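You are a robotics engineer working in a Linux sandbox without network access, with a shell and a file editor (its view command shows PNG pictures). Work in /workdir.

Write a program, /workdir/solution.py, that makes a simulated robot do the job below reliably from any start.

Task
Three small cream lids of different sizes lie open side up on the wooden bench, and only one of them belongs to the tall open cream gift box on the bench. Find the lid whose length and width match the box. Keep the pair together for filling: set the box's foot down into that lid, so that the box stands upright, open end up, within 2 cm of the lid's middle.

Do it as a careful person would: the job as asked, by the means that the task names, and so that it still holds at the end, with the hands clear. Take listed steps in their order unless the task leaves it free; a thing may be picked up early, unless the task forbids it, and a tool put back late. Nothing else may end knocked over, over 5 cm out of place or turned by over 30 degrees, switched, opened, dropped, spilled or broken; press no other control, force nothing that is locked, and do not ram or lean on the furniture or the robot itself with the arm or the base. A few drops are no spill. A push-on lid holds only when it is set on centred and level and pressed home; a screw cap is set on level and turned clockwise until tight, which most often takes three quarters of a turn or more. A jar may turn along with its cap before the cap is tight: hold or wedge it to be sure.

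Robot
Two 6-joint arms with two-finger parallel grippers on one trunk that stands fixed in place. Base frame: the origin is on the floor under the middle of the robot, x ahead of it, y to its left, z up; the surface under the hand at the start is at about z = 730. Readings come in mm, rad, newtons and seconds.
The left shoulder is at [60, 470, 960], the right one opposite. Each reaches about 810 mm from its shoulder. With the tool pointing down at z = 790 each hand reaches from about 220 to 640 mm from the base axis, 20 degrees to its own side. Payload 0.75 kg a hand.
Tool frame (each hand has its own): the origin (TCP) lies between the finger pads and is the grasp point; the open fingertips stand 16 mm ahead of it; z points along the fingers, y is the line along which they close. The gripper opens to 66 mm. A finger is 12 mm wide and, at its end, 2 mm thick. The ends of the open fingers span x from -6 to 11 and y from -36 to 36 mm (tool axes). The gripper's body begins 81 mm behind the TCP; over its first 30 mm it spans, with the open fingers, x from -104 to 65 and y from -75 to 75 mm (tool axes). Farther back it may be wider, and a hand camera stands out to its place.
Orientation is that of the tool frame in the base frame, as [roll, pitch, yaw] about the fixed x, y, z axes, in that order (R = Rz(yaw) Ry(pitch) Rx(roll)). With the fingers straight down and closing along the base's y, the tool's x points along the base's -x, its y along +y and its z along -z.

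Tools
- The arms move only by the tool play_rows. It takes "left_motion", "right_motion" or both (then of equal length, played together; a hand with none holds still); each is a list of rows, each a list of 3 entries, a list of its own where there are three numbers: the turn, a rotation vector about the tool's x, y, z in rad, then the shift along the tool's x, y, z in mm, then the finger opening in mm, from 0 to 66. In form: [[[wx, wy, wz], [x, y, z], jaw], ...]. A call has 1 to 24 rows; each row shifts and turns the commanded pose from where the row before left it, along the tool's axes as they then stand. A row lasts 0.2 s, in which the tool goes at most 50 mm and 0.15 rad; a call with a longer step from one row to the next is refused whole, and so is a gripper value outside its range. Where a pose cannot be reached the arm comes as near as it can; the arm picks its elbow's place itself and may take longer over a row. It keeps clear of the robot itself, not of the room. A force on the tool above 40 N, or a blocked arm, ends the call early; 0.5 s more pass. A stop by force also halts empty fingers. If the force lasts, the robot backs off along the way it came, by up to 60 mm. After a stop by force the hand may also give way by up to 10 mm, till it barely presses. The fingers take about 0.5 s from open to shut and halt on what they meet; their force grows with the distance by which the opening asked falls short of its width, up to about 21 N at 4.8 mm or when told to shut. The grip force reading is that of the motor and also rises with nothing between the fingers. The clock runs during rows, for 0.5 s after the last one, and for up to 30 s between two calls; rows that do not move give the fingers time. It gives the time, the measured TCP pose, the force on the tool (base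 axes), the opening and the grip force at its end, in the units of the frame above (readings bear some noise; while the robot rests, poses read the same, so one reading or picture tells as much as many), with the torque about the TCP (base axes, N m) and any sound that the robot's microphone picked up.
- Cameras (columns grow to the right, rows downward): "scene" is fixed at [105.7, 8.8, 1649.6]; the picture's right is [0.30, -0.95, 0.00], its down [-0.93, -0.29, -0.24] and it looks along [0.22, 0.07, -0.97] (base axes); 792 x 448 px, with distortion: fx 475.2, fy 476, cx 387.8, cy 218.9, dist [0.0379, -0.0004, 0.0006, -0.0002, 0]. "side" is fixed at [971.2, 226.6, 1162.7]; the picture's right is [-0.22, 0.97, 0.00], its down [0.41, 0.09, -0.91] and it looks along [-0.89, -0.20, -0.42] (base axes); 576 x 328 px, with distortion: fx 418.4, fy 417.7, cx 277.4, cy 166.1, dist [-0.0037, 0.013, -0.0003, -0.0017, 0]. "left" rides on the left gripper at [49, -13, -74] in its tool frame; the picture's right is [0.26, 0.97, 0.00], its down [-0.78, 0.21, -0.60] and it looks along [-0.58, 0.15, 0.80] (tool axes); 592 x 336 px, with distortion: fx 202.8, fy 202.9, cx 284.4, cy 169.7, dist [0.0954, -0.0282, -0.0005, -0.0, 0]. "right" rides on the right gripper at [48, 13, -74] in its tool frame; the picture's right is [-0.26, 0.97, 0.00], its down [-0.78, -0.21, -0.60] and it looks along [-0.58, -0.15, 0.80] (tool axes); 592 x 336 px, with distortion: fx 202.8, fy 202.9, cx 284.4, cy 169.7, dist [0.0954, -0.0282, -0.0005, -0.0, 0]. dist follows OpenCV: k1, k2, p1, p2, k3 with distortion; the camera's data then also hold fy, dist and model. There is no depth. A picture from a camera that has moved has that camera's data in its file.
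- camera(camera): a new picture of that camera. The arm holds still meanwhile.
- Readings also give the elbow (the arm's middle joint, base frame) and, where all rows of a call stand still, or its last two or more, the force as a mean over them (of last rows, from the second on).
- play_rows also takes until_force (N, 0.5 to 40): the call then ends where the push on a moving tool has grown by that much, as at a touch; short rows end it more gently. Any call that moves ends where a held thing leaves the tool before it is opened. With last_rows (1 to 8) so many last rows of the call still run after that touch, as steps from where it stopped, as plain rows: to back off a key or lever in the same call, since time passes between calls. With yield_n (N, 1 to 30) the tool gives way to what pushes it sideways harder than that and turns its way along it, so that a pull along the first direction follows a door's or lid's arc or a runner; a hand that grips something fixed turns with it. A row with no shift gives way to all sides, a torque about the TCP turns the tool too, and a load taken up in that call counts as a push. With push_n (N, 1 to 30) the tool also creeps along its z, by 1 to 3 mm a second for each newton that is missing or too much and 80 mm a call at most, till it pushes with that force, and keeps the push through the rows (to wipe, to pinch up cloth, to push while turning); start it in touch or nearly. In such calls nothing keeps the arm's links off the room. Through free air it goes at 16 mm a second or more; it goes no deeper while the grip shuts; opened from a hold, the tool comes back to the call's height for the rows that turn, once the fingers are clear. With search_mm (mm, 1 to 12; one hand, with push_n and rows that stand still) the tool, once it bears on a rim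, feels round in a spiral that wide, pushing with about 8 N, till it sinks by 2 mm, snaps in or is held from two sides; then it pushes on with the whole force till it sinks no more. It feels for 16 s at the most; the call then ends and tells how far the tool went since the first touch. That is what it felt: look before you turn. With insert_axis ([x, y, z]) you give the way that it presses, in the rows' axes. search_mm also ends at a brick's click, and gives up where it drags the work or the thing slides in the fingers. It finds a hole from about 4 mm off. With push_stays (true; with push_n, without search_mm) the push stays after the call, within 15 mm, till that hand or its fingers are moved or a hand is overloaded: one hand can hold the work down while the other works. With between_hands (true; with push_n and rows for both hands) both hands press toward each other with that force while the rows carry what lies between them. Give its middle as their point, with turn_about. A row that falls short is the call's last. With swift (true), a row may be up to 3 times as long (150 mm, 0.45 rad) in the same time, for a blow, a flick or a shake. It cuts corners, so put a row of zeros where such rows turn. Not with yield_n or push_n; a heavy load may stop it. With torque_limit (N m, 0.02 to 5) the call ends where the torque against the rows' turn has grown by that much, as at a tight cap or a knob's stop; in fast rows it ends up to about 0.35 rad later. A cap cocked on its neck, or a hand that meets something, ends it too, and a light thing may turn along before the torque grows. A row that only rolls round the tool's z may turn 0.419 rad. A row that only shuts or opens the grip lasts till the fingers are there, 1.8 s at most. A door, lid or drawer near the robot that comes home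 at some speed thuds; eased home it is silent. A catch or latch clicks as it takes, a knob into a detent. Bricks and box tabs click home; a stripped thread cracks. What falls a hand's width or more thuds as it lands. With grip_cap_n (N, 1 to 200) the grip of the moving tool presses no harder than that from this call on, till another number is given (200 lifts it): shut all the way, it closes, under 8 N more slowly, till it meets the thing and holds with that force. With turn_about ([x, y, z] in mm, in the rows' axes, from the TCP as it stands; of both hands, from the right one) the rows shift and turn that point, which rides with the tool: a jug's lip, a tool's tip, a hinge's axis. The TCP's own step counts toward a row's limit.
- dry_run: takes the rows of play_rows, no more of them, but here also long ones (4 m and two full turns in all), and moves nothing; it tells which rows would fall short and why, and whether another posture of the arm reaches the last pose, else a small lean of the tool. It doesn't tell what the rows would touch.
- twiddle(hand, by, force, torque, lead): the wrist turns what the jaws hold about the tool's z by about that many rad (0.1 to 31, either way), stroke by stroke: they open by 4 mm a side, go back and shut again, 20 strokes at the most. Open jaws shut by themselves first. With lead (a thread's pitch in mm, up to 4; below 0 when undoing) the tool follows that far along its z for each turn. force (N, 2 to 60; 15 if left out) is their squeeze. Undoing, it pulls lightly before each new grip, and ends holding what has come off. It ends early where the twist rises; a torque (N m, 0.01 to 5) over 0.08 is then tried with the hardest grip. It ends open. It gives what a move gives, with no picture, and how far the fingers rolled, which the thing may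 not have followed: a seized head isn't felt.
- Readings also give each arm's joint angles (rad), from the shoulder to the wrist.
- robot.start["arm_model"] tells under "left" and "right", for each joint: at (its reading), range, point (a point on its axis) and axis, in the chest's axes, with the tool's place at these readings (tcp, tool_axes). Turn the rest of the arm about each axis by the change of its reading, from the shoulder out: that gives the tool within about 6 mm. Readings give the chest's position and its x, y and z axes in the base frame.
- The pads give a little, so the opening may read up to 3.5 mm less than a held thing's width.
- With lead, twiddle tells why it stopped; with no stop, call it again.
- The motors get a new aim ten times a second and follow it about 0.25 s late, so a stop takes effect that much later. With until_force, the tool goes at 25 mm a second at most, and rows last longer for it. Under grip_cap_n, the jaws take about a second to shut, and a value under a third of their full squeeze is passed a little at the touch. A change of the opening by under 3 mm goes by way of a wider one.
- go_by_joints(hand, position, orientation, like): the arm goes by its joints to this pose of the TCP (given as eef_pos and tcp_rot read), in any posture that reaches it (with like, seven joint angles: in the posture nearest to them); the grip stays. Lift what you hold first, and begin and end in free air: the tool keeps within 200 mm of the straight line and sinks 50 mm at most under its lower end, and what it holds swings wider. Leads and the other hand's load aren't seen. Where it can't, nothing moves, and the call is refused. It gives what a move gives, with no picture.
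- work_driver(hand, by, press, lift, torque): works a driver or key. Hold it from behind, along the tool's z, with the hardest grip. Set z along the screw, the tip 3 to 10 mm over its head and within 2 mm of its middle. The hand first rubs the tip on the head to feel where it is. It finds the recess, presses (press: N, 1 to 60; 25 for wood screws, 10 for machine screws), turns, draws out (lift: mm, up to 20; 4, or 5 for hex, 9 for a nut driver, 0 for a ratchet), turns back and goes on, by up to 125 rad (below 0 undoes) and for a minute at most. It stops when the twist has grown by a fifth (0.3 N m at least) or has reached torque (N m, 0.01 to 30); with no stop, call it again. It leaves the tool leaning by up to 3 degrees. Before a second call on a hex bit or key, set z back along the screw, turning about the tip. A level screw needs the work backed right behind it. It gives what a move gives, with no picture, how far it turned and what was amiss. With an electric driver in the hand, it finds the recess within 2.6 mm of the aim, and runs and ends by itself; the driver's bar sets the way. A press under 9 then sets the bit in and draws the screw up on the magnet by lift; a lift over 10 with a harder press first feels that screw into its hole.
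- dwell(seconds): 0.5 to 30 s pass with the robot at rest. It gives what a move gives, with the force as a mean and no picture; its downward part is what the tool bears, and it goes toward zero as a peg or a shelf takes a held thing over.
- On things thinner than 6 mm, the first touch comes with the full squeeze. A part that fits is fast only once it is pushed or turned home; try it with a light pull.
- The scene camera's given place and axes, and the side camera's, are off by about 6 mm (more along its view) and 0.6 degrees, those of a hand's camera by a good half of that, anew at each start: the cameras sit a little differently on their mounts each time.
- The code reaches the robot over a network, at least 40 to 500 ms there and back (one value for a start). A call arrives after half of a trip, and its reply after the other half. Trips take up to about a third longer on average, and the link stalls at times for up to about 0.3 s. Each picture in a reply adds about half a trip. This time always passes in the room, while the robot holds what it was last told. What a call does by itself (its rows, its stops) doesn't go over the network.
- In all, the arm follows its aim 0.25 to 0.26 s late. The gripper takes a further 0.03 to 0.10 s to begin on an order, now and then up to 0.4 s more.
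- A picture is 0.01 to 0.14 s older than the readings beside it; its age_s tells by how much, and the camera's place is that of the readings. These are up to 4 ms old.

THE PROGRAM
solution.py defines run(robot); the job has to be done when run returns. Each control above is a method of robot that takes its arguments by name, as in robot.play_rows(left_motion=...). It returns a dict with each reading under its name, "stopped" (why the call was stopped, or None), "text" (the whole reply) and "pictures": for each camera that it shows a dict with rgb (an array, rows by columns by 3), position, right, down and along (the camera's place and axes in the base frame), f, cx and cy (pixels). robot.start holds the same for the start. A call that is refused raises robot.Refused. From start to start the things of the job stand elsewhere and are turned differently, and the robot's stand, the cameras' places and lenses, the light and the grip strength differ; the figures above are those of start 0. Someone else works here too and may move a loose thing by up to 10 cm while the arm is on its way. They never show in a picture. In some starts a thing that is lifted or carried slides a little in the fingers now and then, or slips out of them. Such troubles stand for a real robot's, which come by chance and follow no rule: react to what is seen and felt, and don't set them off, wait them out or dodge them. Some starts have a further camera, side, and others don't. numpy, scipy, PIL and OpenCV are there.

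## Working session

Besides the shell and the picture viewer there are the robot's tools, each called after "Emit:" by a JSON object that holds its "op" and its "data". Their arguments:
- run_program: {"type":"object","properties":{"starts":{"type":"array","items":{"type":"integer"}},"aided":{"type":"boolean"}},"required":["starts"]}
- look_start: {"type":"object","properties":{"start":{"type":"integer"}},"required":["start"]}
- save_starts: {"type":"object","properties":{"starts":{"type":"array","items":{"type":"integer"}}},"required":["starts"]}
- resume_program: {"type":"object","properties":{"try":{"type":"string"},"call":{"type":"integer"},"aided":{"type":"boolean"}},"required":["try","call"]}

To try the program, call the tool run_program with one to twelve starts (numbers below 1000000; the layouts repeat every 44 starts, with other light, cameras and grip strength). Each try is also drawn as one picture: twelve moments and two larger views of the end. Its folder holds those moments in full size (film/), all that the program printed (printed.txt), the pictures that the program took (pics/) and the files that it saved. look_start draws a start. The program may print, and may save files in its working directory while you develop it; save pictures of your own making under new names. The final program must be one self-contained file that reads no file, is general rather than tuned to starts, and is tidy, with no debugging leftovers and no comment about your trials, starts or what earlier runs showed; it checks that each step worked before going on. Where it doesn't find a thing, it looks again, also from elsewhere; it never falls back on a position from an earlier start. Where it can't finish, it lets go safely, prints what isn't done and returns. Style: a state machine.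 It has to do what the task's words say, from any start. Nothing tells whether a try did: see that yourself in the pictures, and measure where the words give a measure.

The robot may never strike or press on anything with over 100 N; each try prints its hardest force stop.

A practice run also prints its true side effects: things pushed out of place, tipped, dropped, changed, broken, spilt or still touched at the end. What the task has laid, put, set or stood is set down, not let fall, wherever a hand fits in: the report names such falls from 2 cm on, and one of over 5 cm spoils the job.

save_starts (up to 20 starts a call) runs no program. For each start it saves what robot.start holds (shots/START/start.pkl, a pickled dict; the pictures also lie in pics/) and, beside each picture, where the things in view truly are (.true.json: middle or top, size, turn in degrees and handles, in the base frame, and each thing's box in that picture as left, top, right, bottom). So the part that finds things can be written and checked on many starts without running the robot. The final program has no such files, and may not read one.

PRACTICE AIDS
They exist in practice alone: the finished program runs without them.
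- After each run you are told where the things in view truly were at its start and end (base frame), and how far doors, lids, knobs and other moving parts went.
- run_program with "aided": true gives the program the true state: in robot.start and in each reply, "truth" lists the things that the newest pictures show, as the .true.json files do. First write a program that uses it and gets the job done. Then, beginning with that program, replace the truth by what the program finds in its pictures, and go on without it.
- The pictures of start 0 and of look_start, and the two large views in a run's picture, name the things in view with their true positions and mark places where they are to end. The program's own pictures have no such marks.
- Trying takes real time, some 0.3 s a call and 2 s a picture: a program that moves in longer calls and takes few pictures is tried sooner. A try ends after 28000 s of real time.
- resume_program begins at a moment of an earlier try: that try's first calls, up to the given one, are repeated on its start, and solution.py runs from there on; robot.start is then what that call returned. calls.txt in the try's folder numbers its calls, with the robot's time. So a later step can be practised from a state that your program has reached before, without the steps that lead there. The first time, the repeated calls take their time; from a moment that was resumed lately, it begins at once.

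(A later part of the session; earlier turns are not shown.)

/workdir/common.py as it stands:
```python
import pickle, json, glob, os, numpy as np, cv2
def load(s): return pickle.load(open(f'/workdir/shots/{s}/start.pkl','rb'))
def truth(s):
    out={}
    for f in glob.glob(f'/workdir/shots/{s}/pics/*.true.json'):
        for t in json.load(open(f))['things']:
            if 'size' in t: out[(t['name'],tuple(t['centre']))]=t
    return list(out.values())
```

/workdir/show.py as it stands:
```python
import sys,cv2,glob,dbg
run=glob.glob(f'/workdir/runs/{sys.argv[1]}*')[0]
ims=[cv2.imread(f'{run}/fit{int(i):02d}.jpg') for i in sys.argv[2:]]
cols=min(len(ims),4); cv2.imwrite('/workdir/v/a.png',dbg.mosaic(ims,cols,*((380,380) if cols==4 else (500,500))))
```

```bash
cd /workdir; ls; wc -l src/*.py devtail.py dbg.py show.py common.py; cat src/a_head.py src/b_vision.py
```

```text
__pycache__
build.sh
common.py
dbg.py
devtail.py
kin.py
pics
reach.py
runs
shots
show.py
solution.py
src
start0
t_det.py
t_fit.py
t_plan.py
t_tip.py
t_tip2.py
v
   95 src/a_head.py
  118 src/b_vision.py
  180 src/c_fit.py
  174 src/d_arm.py
  125 src/e_plan.py
  154 src/f_job.py
   54 devtail.py
   24 dbg.py
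    4 show.py
    8 common.py
  936 total
"""Stand the tall gift box in the lid that matches it.

The box and the lids are found by their cream rims. One hand carries the box,
the camera of the other hand watches its foot, and the foot goes into the lid
corner first. Lengths are in mm, angles in rad, poses are 4 x 4 matrices.
"""
from collections import namedtuple
from itertools import product

import cv2
import numpy as np
from scipy.spatial.transform import Rotation

BENCH_Z = 730.0
BOX = np.array([89.0, 44.0, 113.0])     # the gift box: length, width, height
LID_EXCESS = 6.0                        # a lid is this much longer and wider than its box
LID = np.array([BOX[0] + LID_EXCESS, BOX[1] + LID_EXCESS, 22.0])
BOARD = 2.0                             # thickness of the card
UP = np.array([0.0, 0.0, 1.0])
DEG = np.pi / 180
inv = np.linalg.inv
norm = np.linalg.norm


# ------------------------------------------------------------------ geometry

def rot(vector):
    return Rotation.from_rotvec(vector).as_matrix()


def rotvec(matrix):
    return Rotation.from_matrix(matrix).as_rotvec()


def rx(a):
    return np.array([[1, 0, 0], [0, np.cos(a), -np.sin(a)], [0, np.sin(a), np.cos(a)]])


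def ry(a):
    return np.array([[np.cos(a), 0, np.sin(a)], [0, 1, 0], [-np.sin(a), 0, np.cos(a)]])


def rz(a):
    return np.array([[np.cos(a), -np.sin(a), 0], [np.sin(a), np.cos(a), 0], [0, 0, 1]])


def unit(v):
    return v / (norm(v, axis=-1, keepdims=True) + 1e-12)


def frame(rotation=np.eye(3), position=(0, 0, 0)):
    pose = np.eye(4)
    pose[:3, :3], pose[:3, 3] = rotation, position
    return pose


def shift(x, y, z):
    return frame(position=(x, y, z))


def apply(pose, points):
    return np.asarray(points, float) @ pose[:3, :3].T + pose[:3, 3]


def turn_about(pivot, rotation):
    return frame(rotation, pivot - rotation @ pivot)


def on_bench(x, y, yaw):
    return frame(rz(yaw), (x, y, BENCH_Z))


def yaw_of(pose):
    return np.arctan2(pose[1, 0], pose[0, 0])


def tilt_of(pose):
    return np.arccos(np.clip(pose[2, 2], -1, 1))


def gap(a, b):
    """Distance and angle between two poses."""
    return norm(a[:3, 3] - b[:3, 3]), norm(rotvec(a[:3, :3].T @ b[:3, :3]))


def blend(a, b, t):
    turn = rotvec(a[:3, :3].T @ b[:3, :3])
    return frame(a[:3, :3] @ rot(t * turn), (1 - t) * a[:3, 3] + t * b[:3, 3])


def facing_like(pose, other):
    """Of the two poses that a half turn makes alike, the one nearer to `other`."""
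    return pose if pose[:3, 0] @ other[:3, 0] >= 0 else pose @ frame(rz(np.pi))


# -------------------------------------------------------------------- vision

class View:
    """A picture with its camera."""

    def __init__(self, picture):
        axes = np.column_stack([picture[k] for k in ("right", "down", "along")])
        self.pose = frame(rot(rotvec(axes)), picture["position"])
        self.focal = np.array([picture["f"], picture.get("fy", picture["f"])])
        self.centre = np.array([picture["cx"], picture["cy"]])
        self.dist = picture.get("dist", np.zeros(5))
        self.rgb = np.asarray(picture["rgb"], np.float32) + 15
        self.size = np.array(self.rgb.shape[1::-1])
        self.black = 0.36 * np.percentile(self.rgb[..., 0], 85)     # the robot is darker than this

    @property
    def eye(self):
        return self.pose[:3, 3]

    def project(self, points):
        """Pixels of base-frame points; those out of the lens's field get negative ones."""
        p = (points - self.eye) @ self.pose[:3, :3]
        depth = np.maximum(p[..., 2], 1e-3)
        x, y = p[..., 0] / depth, p[..., 1] / depth
        k1, k2, p1, p2, k3 = self.dist
        r2 = x * x + y * y
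        radial = 1 + r2 * (k1 + r2 * (k2 + r2 * k3))
        xy = np.stack([x * radial + 2 * p1 * x * y + p2 * (r2 + 2 * x * x),
                       y * radial + p1 * (r2 + 2 * y * y) + 2 * p2 * x * y], -1)
        return np.where(r2[..., None] < 3.2, xy * self.focal + self.centre, -99.0)

    def shows(self, pixels, margin=0):
        return np.all((pixels >= margin) & (pixels <= self.size - 1 - margin), axis=-1)

    def sample(self, pixels):
        return cv2.remap(self.rgb, pixels.astype(np.float32), None, cv2.INTER_LINEAR,
                         borderMode=cv2.BORDER_REPLICATE)


# A rectangular rim, as it would be if it lay at the height of a lid's rim.
Rim = namedtuple("Rim", "middle yaw length width score shade")
MAP_STEP, MAP_REACH, MAP_MIDDLE = 1.5, 450.0, np.array([470.0, 0.0])


def map_points(turn, cells):
    """Base-frame points of cells (column, row) of a map of the bench that is turned by `turn`."""
    xy = (cells * MAP_STEP - MAP_REACH) @ rz(turn)[:2, :2].T + MAP_MIDDLE
    return np.concatenate([xy, np.full(xy.shape[:-1] + (1,), BENCH_Z + LID[2])], -1)


def ridges(brightness, span):
    """How clearly (0 to 1) a thin bright line runs along the row through each cell."""
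    smooth = cv2.blur(brightness, (5, 1))
    rise, fall = (smooth - np.roll(smooth, s, 0) for s in (span, -span))
    strength = 0.25 * np.maximum(rise, fall).clip(0, 0.3) + np.minimum(rise, fall).clip(-0.05)
    return cv2.dilate(np.clip((strength - 0.02) / 0.1, 0, 1), np.ones((3, 1)))


def rectangles(along, across, arm=12, smallest=16, largest=115):
    """Rectangles (score, left, top, right, bottom) whose four sides lie on ridges."""
    def corners(sx, sy):
        a = cv2.blur(along, (arm, 1), anchor=(0 if sx > 0 else arm - 1, 0))
        b = cv2.blur(across, (1, arm), anchor=(0, 0 if sy > 0 else arm - 1))
        both = cv2.GaussianBlur(a * b, (0, 0), 0.8)
        return np.argwhere((both > 0.15) & (both == cv2.dilate(both, np.ones((5, 5)))))[:, ::-1]

    rows, columns = np.cumsum(along, 1), np.cumsum(across, 0)
    found = []
    for sy in (1, -1):
        first, second = corners(1, sy), corners(-1, -sy)
        span = (second[None] - first[:, None]) * (1, sy)
        i, j = np.nonzero(np.all((span >= smallest) & (span <= largest), -1))
        (x0, y0), (x1, y1) = np.minimum(first[i], second[j]).T, np.maximum(first[i], second[j]).T
        sides = np.array([(rows[y, x1] - rows[y, x0]) / (x1 - x0) for y in (y0, y1)]
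                         + [(columns[y1, x] - columns[y0, x]) / (y1 - y0) for x in (x0, x1)])
        score = 0.7 * sides.mean(0) + 0.3 * sides.min(0)
        found += [r for r in zip(score, x0, y0, x1, y1) if r[0] > 0.45]
    return found


def find_rims(view):
    """The rims in a picture that have grey card inside and wood around them."""
    n = int(2 * MAP_REACH / MAP_STEP)
    cells = np.stack(np.meshgrid(np.arange(n), np.arange(n)), -1).astype(float)
    flat = np.log(view.sample(view.project(map_points(0, cells))))
    pixel = (view.eye[2] - BENCH_Z) / view.focal[0]
    span = int(np.clip(round(1.8 * pixel / MAP_STEP), 2, 4))
    found = []
    for turn in np.arange(0, 90, 2.5) * DEG:
        matrix = cv2.getRotationMatrix2D((n / 2, n / 2), turn / DEG, 1)
        image = cv2.warpAffine(flat, matrix, (n, n), borderMode=cv2.BORDER_REPLICATE)
        bright, warmth = image[..., 1].copy(), image[..., 0] - image[..., 2]
        for score, x0, y0, x1, y1 in rectangles(ridges(bright, span), ridges(bright.T, span).T):
            if min(x0, y0) < 10:
                continue
            inside = np.s_[y0 + 3:y1 - 2, x0 + 3:x1 - 2]
            around = np.s_[y0 - 10:y1 + 11, x0 - 10:x1 + 11]
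            if np.percentile(warmth[around], 80) - np.percentile(warmth[inside], 85) < 0.15:
                continue
            rim = np.median(bright[[y0, y1], x0:x1])
            size = np.array([x1 - x0, y1 - y0]) * MAP_STEP + BOARD
            middle = map_points(turn, np.array([x0 + x1, y0 + y1]) / 2)[:2]
            found.append(Rim(middle, turn + (size[1] > size[0]) * np.pi / 2, size.max(), size.min(),
                             score, rim - np.percentile(bright[inside], 35)))
    rims = []
    for rim in sorted(found, key=lambda r: -r.score):
        if all(norm(rim.middle - r.middle) + abs(rim.length - r.length) / 2 > 12 for r in rims):
            rims.append(rim)
    return rims


def raised(view, rim, height):
    """The pose and the length and width of a thing of this height that has this rim."""
    scale = (view.eye[2] - BENCH_Z - height) / (view.eye[2] - BENCH_Z - LID[2])
    middle = view.eye[:2] + scale * (rim.middle - view.eye[:2])
    return on_bench(*middle, rim.yaw), scale * np.array([rim.length, rim.width])
```

```bash
cd /workdir; cat src/c_fit.py src/d_arm.py
```

```text
# The pose of an open box, how much of its visible outline the picture bears
# out (0 to 1), on how many short pieces of edge, and the pose's 6 x 6 covariance.
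Fit = namedtuple("Fit", "pose support pieces covariance")
PIECE = 7.0     # length in pixels of a piece of edge


def hidden_by(pose, size, eye, points, margin=2.0):
    """Which points lie in or behind a box, seen from `eye`."""
    start = apply(inv(pose), eye) - (0, 0, size[2] / 2)
    way = (points - eye) @ pose[:3, :3] + 1e-9
    low, high = (-size / 2 - margin - start) / way, (size / 2 + margin - start) / way
    enter, leave = np.minimum(low, high).max(1), np.maximum(low, high).min(1)
    return (enter < leave) & (enter < 1) & (leave > 0)


def outline(view, size, pose, blocker=None):
    """Visible pieces of an open box's edges.

    Gives their middles in the box's frame, their normals in the picture (on the
    rim, towards the opening) and their widths in pixels (0 for a plain edge).
    """
    eye = apply(inv(pose), view.eye)
    feet = np.array([[1, -1, 0], [1, 1, 0], [-1, 1, 0], [-1, -1, 0]]) * size / 2
    normals = np.array([[1, 0, 0], [0, 1, 0], [-1, 0, 0], [0, -1, 0]])
    facing = [unit(eye - (feet[i] + feet[(i + 1) % 4]) / 2) @ normals[i] for i in range(4)]
    top, edges = size[2] * UP, []
    for i in range(4):
        a, b, inward = feet[i], feet[(i + 1) % 4], -normals[i] * BOARD / 2
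        if eye[2] > size[2] or facing[i] > 0:
            edges.append((a + top + inward, b + top + inward, inward))
        if facing[i] > 0.2:
            edges.append((a, b, 0 * UP))
        if max(facing[i], facing[i - 1]) > 0.2:
            edges.append((a, a + top, 0 * UP))
    pieces = [np.zeros((0, 9))]
    for a, b, inward in edges:
        ends = view.project(apply(pose, [a, b]))
        count = int(np.clip(norm(ends[1] - ends[0]) / PIECE - 0.4, 0, 24))
        for t in (np.arange(count) + 0.7) / (count + 0.4):
            pieces.append([np.r_[a + t * (b - a), unit(b - a), inward]])
    points, way, inward = np.split(np.concatenate(pieces), 3, axis=1)
    pixels = view.project(apply(pose, points))
    across = unit(view.project(apply(pose, points + way)) - pixels)[:, ::-1] * (1, -1)
    width = 2 * np.sum((view.project(apply(pose, points + inward)) - pixels) * across, 1)
    across[width < 0] *= -1
    width = np.where(abs(width) > 0.5, abs(width), 0)
    seen = view.shows(pixels, 5)
    if blocker is not None:
        seen &= ~hidden_by(*blocker, view.eye, apply(pose, points))
    return points[seen], across[seen], width[seen]


def edge_offsets(view, pixels, across, width, reach):
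    """How far along its normal the picture has each piece, how clearly, and if it is unhidden."""
    steps = np.arange(-reach, reach + 0.01, 0.25)
    along = across[:, ::-1] * (1, -1)

    def colours(side):
        line = pixels[:, None] + (steps + side[:, None])[..., None] * across[:, None]
        return np.mean([view.sample(line + t * along[:, None]) for t in np.arange(-3, 4)], 0)

    half = np.maximum(width / 2, 0.7)
    outer, outer_rim, inner_rim, inner = (colours(s) for s in
                                          (-half - 0.7, 0.7 - half, half - 0.7, half + 0.7))
    level = (outer + outer_rim + inner_rim + inner).mean(1, keepdims=True) / 4
    rise, fall = (outer_rim - outer) / level, (inner_rim - inner) / level
    rim = rise @ (0, 0.7, 0.3) + fall @ (0.7, 0.6, -0.3)
    change = (inner - outer) / level
    step = np.hypot(change[..., 1], 1.5 * (change[..., 0] - change[..., 2]))
    lit = np.where(width[:, None] > 0, outer_rim[..., 0], np.minimum(outer, inner)[..., 0]) > view.black
    strength = np.where(width[:, None] > 0, rim, 0.6 * step)
    peak = np.zeros_like(lit)
    peak[:, 1:-1] = (strength[:, 1:-1] >= strength[:, :-2]) & (strength[:, 1:-1] > strength[:, 2:])
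    merit = peak * lit * np.sqrt(strength.clip(0, 0.3)) * np.exp(-0.5 * (steps / reach) ** 2)
    rows, best = np.arange(len(pixels)), merit.argmax(1).clip(1, len(steps) - 2)
    before, at, after = (strength[rows, best + k] for k in (-1, 0, 1))
    offset = steps[best] + np.clip(0.125 * (before - after) / (before - 2 * at + after - 1e-9), -0.2, 0.2)
    clarity = np.clip((at - 0.015) / 0.05, 0, 1) * (merit.max(1) > 0)
    return offset, clarity, lit[:, len(steps) // 2] | (clarity > 0)


def fit_box(view, size, guess, pivot, spread, blocker=None, start=None, reaches=(4, 3, 2, 1.5)):
    """Fits an open box to the picture's edges, beginning at `start`.

    `spread` tells how far it may differ from `guess`: three turns about `pivot`, three shifts.
    """
    def pose_at(x):
        return shift(*x[3:]) @ turn_about(pivot, rot(x[:3])) @ guess

    change = (guess if start is None else start) @ inv(guess)
    x = np.r_[rotvec(change[:3, :3]), apply(change, pivot) - pivot]
    prior = np.diag(1 / np.asarray(spread, float) ** 2)
    for reach in reaches:
        points, across, width = outline(view, size, pose_at(x), blocker)
        if len(points) < 8:
            return Fit(guess, 0.0, 0, inv(prior))
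        pixels = view.project(apply(pose_at(x), points))
        offset, clarity, unhidden = edge_offsets(view, pixels, across, width, reach)

        def miss(y):
            return np.sum((view.project(apply(pose_at(y), points)) - pixels) * across, 1) - offset

        slope = np.column_stack([(miss(x + 1e-4 * e) + offset) / 1e-4 for e in np.eye(6)])
        for scale in (reach / 2, reach / 3, reach / 4):
            residual = miss(x)
            weight = clarity / (1 + (residual / scale) ** 2) ** 2 / 0.3 ** 2
            normal = slope.T @ (weight[:, None] * slope) + prior
            x = x - np.linalg.solve(normal, slope.T @ (weight * residual) + prior @ x)
    matched = np.sum(clarity * np.exp(-0.5 * (miss(x) / 0.6) ** 2))
    return Fit(pose_at(x), matched / max(unhidden.sum(), 1), matched, inv(normal))


def edge_maps(view):
    """For eight directions of the normal: how clearly (0 to 1) there is an edge near each pixel."""
    log = np.log(cv2.GaussianBlur(view.rgb, (0, 0), 0.7))
    image = np.dstack([log[..., 1], 1.5 * (log[..., 0] - log[..., 2])])
    lit = cv2.dilate(view.rgb[..., 0], np.ones((3, 3))) > view.black
    x, y = np.meshgrid(np.arange(-5, 6), np.arange(-5, 6))
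    maps = []
    for angle in np.arange(8) * np.pi / 8:
        n, t = x * np.cos(angle) + y * np.sin(angle), y * np.cos(angle) - x * np.sin(angle)
        kernel = n * np.exp(-n ** 2 / 1.2 - t ** 2 / 12)
        maps.append(norm(cv2.filter2D(image, -1, kernel / np.sum(kernel * n)), axis=-1))
    maps = np.array(maps)
    maps = np.clip((maps - 0.3 * maps.max(0) - 0.008) / 0.03, 0, 1) * lit
    return np.array([cv2.GaussianBlur(m, (0, 0), 1.0) for m in maps])


def search_box(view, size, guess, pivot, spread, blocker=None, sweep=9 * DEG):
    """As fit_box, for a box that may show up to `sweep` off the guessed line of sight."""
    points, across, _ = outline(view, size, guess, blocker)
    if len(points) < 8:
        return Fit(guess, 0.0, 0, np.diag(np.square(spread)))
    maps = edge_maps(view)
    direction = np.round(np.arctan2(across[:, 1], across[:, 0]) / (np.pi / 8)).astype(int) % 8
    middle = apply(guess, points.mean(0))
    sight = unit(middle - view.eye)
    sideways = unit(np.cross(sight, view.pose[:3, 1]))
    angles = np.arange(-sweep, sweep, 1.5 / view.focal[0])
    grid = np.array(list(product(angles, angles)))
    swings = rot(grid @ np.array([sideways, np.cross(sight, sideways)]))
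    trials = []
    for roll, nearer in product(np.array([-5, 0, 5]) * DEG, (-0.06, 0, 0.06)):
        pose = shift(*nearer * (view.eye - middle)) @ turn_about(middle, rot(roll * sight)) @ guess
        rays = apply(pose, points) - view.eye
        pixels = view.project(rays @ swings.transpose(0, 2, 1) + view.eye)
        u, v = np.round(pixels).clip(0, view.size - 1).astype(int).transpose(2, 0, 1)
        score = (maps[direction, v, u] * view.shows(pixels)).mean(1)
        score = score.reshape(len(angles), -1).astype(np.float32)
        for i in np.flatnonzero(score == cv2.dilate(score, np.ones((5, 5)))):
            trials.append((score.flat[i], i, pose))
    trials.sort(key=lambda trial: -trial[0])
    fits = [fit_box(view, size, guess, pivot, spread, blocker,
                    turn_about(view.eye, swings[i]) @ pose, reaches=(6, 4, 3, 2, 1.5))
            for _, i, pose in trials[:10]]
    return max(fits, key=lambda fit: fit.support * np.sqrt(fit.pieces))


# A fingertip's outline in the tool frame, from the finger's inner face, and the
# shifts by which a hand's camera may sit off its given place.
FINGER = np.array([[13.9, 13.4, -9.6], [9.3, 0, 16.1], [-0.8, 0, 15.6], [-8.0, 1.3, -9.6]])
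MOUNT_SHIFTS = np.array(list(product(np.arange(-11, 11.1, 1.0), repeat=3)))


def finger_votes(view, tool, opening):
    """For each shift of the camera: how well the fingertips' dark outline then fits the picture."""
    votes = np.zeros(len(MOUNT_SHIFTS))
    for side in (1, -1):
        corners = (FINGER + (0, opening / 2, 0)) * (1, side, 1)
        pixels = view.project(apply(tool, corners))
        for i in range(3):
            outward = unit(pixels[i + 1] - pixels[i])[::-1] * (1, -1)
            outward *= np.sign(outward @ (pixels[i] - pixels.mean(0)))
            edge = np.linspace(corners[i], corners[i + 1], 9)[1:-1]
            edge = view.project(apply(tool, edge - MOUNT_SHIFTS[:, None]))
            inside, outside, beyond = (view.sample(edge + d * outward)[..., 0] for d in (-1.2, 1.2, 3))
            votes += np.mean((outside - inside) / (beyond + 10) * (inside < 1.3 * view.black), 1)
    return votes


# ---------------------------------------------------------------------- arms

UPPER_ARM, FOREARM, HAND = 306.0, 300.0, 200.0
TOOL_AXES = np.array([[0.0, 0, 1], [0, 1, 0], [-1, 0, 0]])
# Joints: base, shoulder (from upright), elbow (from straight), forearm roll, wrist bend, hand roll.
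JOINT_LOW = np.array([-3.05, -1.6, 0.0, -3.05, 0.15, -3.05])
JOINT_HIGH = np.array([3.05, 1.417, 2.9, 3.05, 2.19, 3.05])
SHOULDER = {"left": np.array([60.0, 470, 960]), "right": np.array([60.0, -470, 960])}
PARKED = {"left": np.array([0.0, -0.35, 1.9, 0, 1.5, 0]), "right": np.array([0.0, -0.35, 1.9, 0, 1.5, 0])}
OPEN = 66.0
# Balls (x, y, z, radius in the tool frame) that enclose a hand with open fingers.
HAND_BALLS = np.array([[0, 36, 2, 15], [0, -36, 2, 15], [0, 46, -32, 24], [0, -46, -32, 24],
                       [0, 56, -68, 30], [0, -56, -68, 30], [0, 66, -105, 36], [0, -66, -105, 36],
                       [0, 0, -110, 45], [0, 0, -160, 45], [-84, 0, -104, 42], [-42, 0, -125, 35],
                       [49, 0, -78, 30]], float)


def tool_pose(side, q):
    upper = rz(q[0]) @ ry(q[1] - np.pi / 2)
    fore = upper @ ry(q[2])
    hand = fore @ rx(q[3]) @ ry(q[4]) @ rx(q[5])
    return frame(hand @ TOOL_AXES,
                 SHOULDER[side] + UPPER_ARM * upper[:, 0] + FOREARM * fore[:, 0] + HAND * hand[:, 0])


def wrist_from_shoulder(side, pose):
    return pose[:3, 3] - HAND * pose[:3, 2] - SHOULDER[side]


def joints_for(side, pose):
    """Joint angles (elbow up) for a pose; the arm is all but straight where that is too far."""
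    w = wrist_from_shoulder(side, pose)
    elbow = np.arccos(np.clip((w @ w - UPPER_ARM ** 2 - FOREARM ** 2) / (2 * UPPER_ARM * FOREARM), -1, 0.985))
    base = np.arctan2(w[1], w[0])
    shoulder = (np.arctan2(np.hypot(w[0], w[1]), w[2])
                - np.arctan2(FOREARM * np.sin(elbow), UPPER_ARM + FOREARM * np.cos(elbow)))
    m = (rz(base) @ ry(shoulder + elbow - np.pi / 2)).T @ pose[:3, :3] @ TOOL_AXES.T
    return np.array([base, shoulder, elbow, np.arctan2(m[1, 0], -m[2, 0]),
                     np.arccos(np.clip(m[0, 0], -1, 1)), np.arctan2(m[0, 1], m[0, 2])])


def leeway(side, poses):
    """About how many mm the arm stays from its limits along these poses; below 0 it fails."""
    q = np.array([joints_for(side, pose) for pose in poses])
    reach = UPPER_ARM + FOREARM - max(norm(wrist_from_shoulder(side, pose)) for pose in poses)
    return min(reach, 150 * np.min(q - JOINT_LOW), 250 * np.min(JOINT_HIGH - q))


def arm_balls(side, q):
    pose = tool_pose(side, q)
    elbow = SHOULDER[side] + UPPER_ARM * (rz(q[0]) @ ry(q[1]))[:, 2]
    links = np.linspace(elbow, pose[:3, 3] - HAND * pose[:3, 2], 7)
    return np.r_[np.c_[apply(pose, HAND_BALLS[:, :3]), HAND_BALLS[:, 3]], np.c_[links, np.full(7, 45.0)]]


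def box_balls(pose):
    return np.c_[apply(pose, list(product((-25, 25), (0,), (15, 55, 95)))), np.full(6, 34.0)]


def clearance(a, b):
    return np.min(norm(a[:, None, :3] - b[None, :, :3], axis=-1) - a[:, None, 3] - b[None, :, 3])


def lowest(balls):
    return np.min(balls[:, 2] - balls[:, 3])


def line(a, b, step=20.0):
    """Poses along the straight way from a to b, without a."""
    distance, angle = gap(a, b)
    count = int(np.ceil(max(distance, 250 * angle, 1e-6) / step))
    return [blend(a, b, t) for t in np.arange(1, count + 1) / count]


class Arm:
    """One arm. Poses given to it are true ones: it allows for what its readings are known to be off."""

    def __init__(self, robot, side):
        self.robot, self.side = robot, side
        self.take(robot.start)
        self.aim = self.read
        self.jaw = OPEN
        self.turn_error, self.place_error = np.eye(3), np.zeros(3)
        self.trim = np.zeros(6)
        self.rising = False
        self.mount = inv(self.read) @ View(robot.start["pictures"][side]).pose
        self.mount_votes = -0.002 * np.sum(MOUNT_SHIFTS ** 2, 1)

    def take(self, reply):
        self.read = frame(Rotation.from_euler("xyz", reply[self.side + "_tcp_rot"]).as_matrix(),
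                          reply[self.side + "_eef_pos"])
        self.width = reply[self.side + "_grip_width"]

    @property
    def pose(self):
        return frame(self.turn_error @ self.read[:3, :3], self.read[:3, 3] + self.place_error)

    @property
    def joints(self):
        return joints_for(self.side, self.read)

    def as_read(self, pose):
        return frame(self.turn_error.T @ pose[:3, :3], pose[:3, 3] - self.place_error)

    def correct(self, change):
        """Takes note that the hand truly is at `change` @ its supposed pose."""
        true = change @ self.pose
        self.turn_error = true[:3, :3] @ self.read[:3, :3].T
        self.place_error = true[:3, 3] - self.read[:3, 3]

    def look(self, at_fingers=False):
        """A picture from the hand's camera; the open fingers in it can tell how that sits on the hand."""
        view = View(self.robot.camera(camera=self.side)["pictures"][self.side])
        self.read = view.pose @ inv(self.mount)
        if at_fingers:
            self.mount_votes += finger_votes(view, self.read, self.width)
        view.pose = self.pose @ shift(*MOUNT_SHIFTS[self.mount_votes.argmax()]) @ self.mount
        return view

    def play(self, aims):
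        """Sends aims for the tool, one row each. Tells whether all were played."""
        steps = [a for pair in zip([self.aim] + aims, aims) for a in line(*pair, step=35.0)]
        for first in range(0, len(steps), 24):
            rows = []
            for aim in steps[first:first + 24]:
                step = inv(self.aim) @ aim
                rows.append([rotvec(step[:3, :3]).tolist(), step[:3, 3].tolist(), float(self.jaw)])
                self.aim = aim
            reply = self.robot.play_rows(**{self.side + "_motion": rows})
            self.take(reply)
            if reply["stopped"]:
                self.aim, self.trim = self.read, np.zeros(6)
                return False
        return True

    def follow(self, path):
        """Follows joint angles, leading the shoulder by its friction while it rises."""
        aims, last = [], self.joints
        for q in path:
            if abs(q[1] - last[1]) > 0.006:
                self.rising, last = q[1] < last[1], q
            lead = -5e-5 * norm(wrist_from_shoulder(self.side, tool_pose(self.side, q))[:2]) * self.rising
            aims.append(tool_pose(self.side, q + self.trim + lead * np.eye(6)[1]))
        return self.play(aims)

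    def swing(self, goal):
        """Goes to joint angles, all joints together."""
        count = int(np.ceil(abs(goal - self.joints).max() / 0.06)) + 1
        self.trim = np.zeros(6)
        return self.follow(np.linspace(self.joints, goal, count + 1)[1:])

    def glide(self, *goals, step=20.0):
        """Goes in straight lines through the goals, `step` mm a row."""
        goals = [self.as_read(goal) for goal in goals]
        poses = [p for pair in zip([self.read] + goals, goals) for p in line(*pair, step)]
        return self.follow([joints_for(self.side, pose) for pose in poses])

    def settle(self, goal, tolerance=2.0, step=20.0):
        """Glides to the goal and takes up what the soft joints leave of the way."""
        moved = self.glide(goal, step=step)
        target = joints_for(self.side, self.as_read(goal))
        for _ in range(4):
            distance, angle = gap(self.pose, goal)
            if not moved or max(distance, 100 * angle) < tolerance:
                break
            self.trim = np.clip(self.trim + 0.7 * (target - self.joints), -0.03, 0.03)
            moved = self.follow([target])
        return moved

    def grip(self, opening):
        self.jaw = opening
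        return self.play([self.aim] * 3)
```

```bash
cd /workdir; cat src/e_plan.py src/f_job.py
```

```text
# ------------------------------------------------------------------ planning

# tool: the tool's pose in the box's frame. way_in: whence the tool comes, in the same frame.
Grasp = namedtuple("Grasp", "tool way_in opening width cost")
CARRY_HEIGHT = 52.0         # of the box's foot above the bench
ROLL, PITCH = 7 * DEG, 3 * DEG      # the box's tilt as its first corner goes in
INSET = 5.0                 # how far from the lid's walls that corner goes in


def leaning(towards, lean, position):
    """A tool that points down, leaning towards a level direction, with its camera underneath."""
    z = towards * np.sin(lean) - UP * np.cos(lean)
    x = -towards * np.cos(lean) - UP * np.sin(lean)
    return frame(np.column_stack([x, np.cross(z, x), z]), position)


def all_grasps():
    """Across the box's width, leaning along it; or pinching an end wall, leaning across."""
    grasps = []
    for degrees, offset in product((-15, 0, 10, 20, 30, 40, 50, 60), (0, 12, 24)):
        tool = leaning(np.array([1.0, 0, 0]), degrees * DEG, (-offset, 0, BOX[2] - 20))
        grasps.append(Grasp(tool, unit(UP - tool[:3, 2]), OPEN, BOX[1], (degrees / 30) ** 2 + offset / 24))
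    for degrees, side in product((0, 10, 15, 20, 25, 30), (1.0, -1.0)):
        position = ((BOARD - BOX[0]) / 2, 4.5 * side, BOX[2] - 4)
        tool = leaning(np.array([0, side, 0]), degrees * DEG, position)
        grasps.append(Grasp(tool, unit(UP - tool[:3, 2]), 36.0, BOARD, 3 + (degrees / 20) ** 2))
    return grasps


def backed_off(grasp, distance):
    """The tool's pose in the box's frame when the fingertips are this far above the rim."""
    depth = BOX[2] - apply(grasp.tool, (0, 0, 16))[2]
    return shift(*grasp.way_in * (depth + distance) / grasp.way_in[2]) @ grasp.tool


def entry_pose(corner, height, inset=(INSET, INSET), tilt=1.0):
    """The box's pose in the lid's frame, tilted so that this corner of its foot is the lowest."""
    foot = np.r_[corner * BOX[:2] / 2, 0]
    place = np.r_[corner * (LID[:2] / 2 - BOARD - inset), height]
    return frame(ry(tilt * corner[0] * PITCH) @ rx(-tilt * corner[1] * ROLL), place) @ shift(*-foot)


def lifted(pose):
    return shift(0, 0, CARRY_HEIGHT) @ pose


def best_corner(side, tool, lid):
    """The leeway for putting the box in, and the corner to lead with."""
    options = []
    for corner in map(np.array, product((1, -1), repeat=2)):
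        poses = [entry_pose(corner, LID[2] + 12), entry_pose(corner, LID[2] - 6, (-3, -3))]
        options.append((leeway(side, [lid @ pose @ tool for pose in poses]), corner))
    return max(options, key=lambda option: option[0])


def carry_leeway(side, tool, start, end):
    poses = [pose @ tool for pose in [lifted(start)] + line(lifted(start), lifted(end), 60.0) + [end]]
    rolls = np.array([joints_for(side, pose) for pose in poses])[:, [3, 5]]
    return leeway(side, poses) if abs(np.diff(rolls, axis=0)).max() < 1.2 else -1.0


def tightness(room):
    return np.inf if room < 5 else (max(45 - room, 0) / 15) ** 2


def plan_transfer(box, goal):
    """The cheapest (cost, side, grasp, box pose, goal pose) to take the box to the goal in one go."""
    best = (np.inf, None, None, None, None)
    half_turns = (np.eye(4), frame(rz(np.pi)))
    for side, grasp, first, second in product(SHOULDER, all_grasps(), half_turns, half_turns):
        start, end = box @ first, goal @ second
        room = leeway(side, [start @ grasp.tool, start @ backed_off(grasp, 20),
                             end @ grasp.tool, end @ backed_off(grasp, 10)])
        if grasp.cost + tightness(room) >= best[0]:
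            continue
        room = min(room, carry_leeway(side, grasp.tool, start, end), best_corner(side, grasp.tool, end)[0])
        rolls = [joints_for(side, pose @ grasp.tool)[5] for pose in (start, end)]
        cost = grasp.cost + tightness(room) + 0.2 * np.sum(np.square(rolls))
        if cost < best[0]:
            best = (cost, side, grasp, start, end)
    return best


def camera_pose(target, azimuth, elevation, distance, roll):
    """A hand camera's pose with the target in the upper half of the picture, clear of the fingers."""
    outward = np.array([np.cos(azimuth), np.sin(azimuth), 0])
    sight = -outward * np.cos(elevation) - UP * np.sin(elevation)
    right = unit(np.cross(UP, sight))
    axes = np.column_stack([right, np.cross(sight, right), sight]) @ rz(roll) @ rx(-20 * DEG)
    return frame(axes, target - distance * sight)


def swing_is_clear(side, start, goal, obstacles, floor):
    for q in np.linspace(start, goal, 14)[1:]:
        balls = arm_balls(side, q)
        if lowest(balls) < floor or clearance(balls, obstacles) < 20:
            return False
    return True


def plan_watch(side, start, mount, lid, holder_balls, avoid=()):
    """Joint angles from which this hand's camera sees the lid and the box over it, or None."""
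    target = apply(lid, (0, 0, 30))
    obstacles = np.r_[holder_balls, box_balls(lid), box_balls(lifted(lid))]
    options = []
    for azimuth, elevation, distance, roll in product(
            np.arange(24) * 15 * DEG, np.array([25, 35, 45]) * DEG, (170, 200, 230, 270, 310),
            np.array([-90, -45, 0, 45, 90]) * DEG):
        camera = camera_pose(target, azimuth, elevation, distance, roll)
        pose = camera @ inv(mount)
        if norm(wrist_from_shoulder(side, pose)) > 598 or leeway(side, [pose]) < 8:
            continue
        skew = abs((azimuth - yaw_of(lid)) % (np.pi / 2) - np.pi / 4) / (np.pi / 4)
        seen_before = sum(norm(camera[:3, 3] - eye) < 80 for eye in avoid)
        cost = (distance / 50 + 2 * skew ** 3 + abs(elevation / DEG - 35) / 20 + 0.4 * abs(roll)
                + 5 * seen_before)
        options.append((cost, joints_for(side, pose), camera[:3, 3]))
    for _, q, eye in sorted(options, key=lambda option: option[0]):
        sight = np.c_[np.linspace(eye, target, 8), np.linspace(0, 45, 8)]
        if (clearance(arm_balls(side, q), obstacles) > 40 and clearance(sight, holder_balls) > 0
                and swing_is_clear(side, start, q, obstacles, BENCH_Z + 70)):
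            return q
    return None


# ------------------------------------------------------------------- the job

HAND_SPREAD = np.r_[[4 * DEG] * 3, [12.0] * 3]


def identify(view):
    """The poses of the box and of the lid that matches it; None for what the picture lacks."""
    rims = [rim for rim in find_rims(view) if rim.score > 0.7]
    boxes = [rim for rim in rims if rim.shade > 0.35 and abs(raised(view, rim, BOX[2])[1] - BOX[:2]).max() < 8]
    box, size = None, BOX[:2]
    if boxes:
        darkest = max(boxes, key=lambda rim: rim.shade)
        rims = [rim for rim in rims if norm(rim.middle - darkest.middle) > 20]
        box, size = raised(view, darkest, BOX[2])
    lids = [raised(view, rim, LID[2]) for rim in rims if rim.shade < 0.6]
    lids = [(abs(measured - size - LID_EXCESS).max(), pose) for pose, measured in lids]
    misfit, lid = min(lids, key=lambda pair: pair[0], default=(np.inf, None))
    return box, (lid if misfit < 8 else None)


class Job:
    def __init__(self, robot):
        self.robot = robot
        self.arms = {side: Arm(robot, side) for side in SHOULDER}
        self.attempt = 0

    def survey(self):
        for side, arm in self.arms.items():
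            arm.swing(PARKED[side])
        view = View(self.robot.camera(camera="scene")["pictures"]["scene"])
        self.box, self.lid = identify(view)
        if self.box is None or self.lid is None:
            return None
        return self.plan

    def plan(self):
        _, side, self.grasp, self.box, self.lid = plan_transfer(self.box, self.lid)
        self.holder = self.arms[side]
        self.watcher = self.arms["left" if side == "right" else "right"]
        return self.approach

    def sight_box(self, spread, sweep):
        view = self.holder.look(at_fingers=True)
        fit = search_box(view, BOX, self.box, view.eye, spread, sweep=sweep)
        if fit.support < 0.6:
            return False
        self.holder.correct(self.box @ inv(fit.pose))
        return True

    def approach(self):
        arm, grasp = self.holder, self.grasp
        above = joints_for(arm.side, arm.as_read(self.box @ backed_off(grasp, 45)))
        arm.swing(above - 0.2 * np.eye(6)[1])
        arm.swing(above)
        if not self.sight_box(HAND_SPREAD, 11 * DEG):
            return None
        arm.jaw = grasp.opening
        for distance in (20, 6):
            arm.settle(self.box @ backed_off(grasp, distance))
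            if not self.sight_box(HAND_SPREAD / 2, 5 * DEG):
                return None
        return self.pick

    def pick(self):
        arm, grasp = self.holder, self.grasp
        arm.settle(self.box @ grasp.tool, step=8)
        self.sight_box(HAND_SPREAD / 3, 3 * DEG)
        arm.settle(self.box @ grasp.tool, step=8)
        arm.grip(0)
        self.tool = inv(self.box) @ arm.pose
        arm.settle(shift(0, 0, CARRY_HEIGHT) @ arm.pose, tolerance=6, step=10)
        self.see_held()
        return self.carry

    def see_held(self):
        view = self.holder.look()
        tool = self.holder.pose
        fit = search_box(view, BOX, tool @ inv(self.tool), tool[:3, 3], np.r_[[5 * DEG] * 3, [4.0] * 3], sweep=5 * DEG)
        if fit.support > 0.5:
            self.tool = inv(fit.pose) @ tool
        return fit.support > 0.5

    def held(self):
        return self.holder.pose @ inv(self.tool)

    def carry(self):
        self.holder.settle(lifted(self.lid) @ self.tool, tolerance=6)
        self.see_held()
        return self.post_watcher

    def post_watcher(self):
        holder, watcher = self.holder, self.watcher
        _, self.corner = best_corner(holder.side, self.tool, self.lid)
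        poses = (lifted(self.lid), self.lid, self.lid @ entry_pose(self.corner, LID[2]))
        balls = np.concatenate([arm_balls(holder.side, joints_for(holder.side, holder.as_read(p @ self.tool))) for p in poses])
        q = plan_watch(watcher.side, watcher.joints, watcher.mount, self.lid, balls)
        watcher.swing(q)
        self.robot.dwell(seconds=1.0)
        view = watcher.look()
        fit = search_box(view, LID, self.lid, view.eye, HAND_SPREAD, (self.held(), BOX))
        change = self.lid @ inv(fit.pose)
        watcher.correct(change)
        view.pose = change @ view.pose
        fit = search_box(view, BOX, self.held(), holder.pose[:3, 3], HAND_SPREAD, (self.lid, LID))
        holder.correct(fit.pose @ inv(self.held()))
        return self.align

    def watch(self):
        view, held = self.watcher.look(), self.held()
        lid = search_box(view, LID, self.lid, self.lid[:3, 3], (0.3 * DEG, 0.3 * DEG, 4 * DEG, 4, 4, 0.5), (held, BOX), 3 * DEG)
        if lid.support > 0.5:
            self.lid = on_bench(*lid.pose[:2, 3], yaw_of(lid.pose))
        box = search_box(view, BOX, held, self.holder.pose[:3, 3], HAND_SPREAD / 3, (self.lid, LID), 3 * DEG)
        if box.support > 0.5:
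            self.holder.correct(box.pose @ inv(held))
        return inv(self.lid) @ self.held()

    def align(self):
        for height in (14, 7, 7, 7, 7):
            goal = entry_pose(self.corner, LID[2] + height)
            self.holder.settle(self.lid @ goal @ self.tool, step=8)
            now = self.watch()
            foot = np.r_[self.corner * BOX[:2] / 2, 0]
            miss = apply(now, foot) - apply(goal, foot)
            if height < 10 and norm(miss[:2]) < 2 and gap(now, goal)[1] < 1.5 * DEG:
                break
        return self.insert

    def insert(self):
        arm, corner, lid = self.holder, self.corner, self.lid
        for height, inset in ((-6, (INSET, INSET)), (-8, (-3, INSET)), (-10, (-3, -3))):
            arm.glide(lid @ entry_pose(corner, LID[2] + height, inset) @ self.tool, step=2)
            self.watch()
        arm.glide(self.lid @ shift(0, 0, 10) @ self.tool, step=3)
        self.watch()
        arm.glide(self.lid @ shift(0, 0, -2) @ self.tool, step=3)
        self.watch()
        return self.release

    def release(self):
        arm = self.holder
        arm.grip(self.grasp.opening)
        box = self.held()
        arm.glide(box @ backed_off(self.grasp, 30), step=8)
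        self.tool = inv(box) @ arm.pose
        self.watch()
        return None


def run(robot):
    job = Job(robot)
    state = job.survey
    while state:
        state = state()
```

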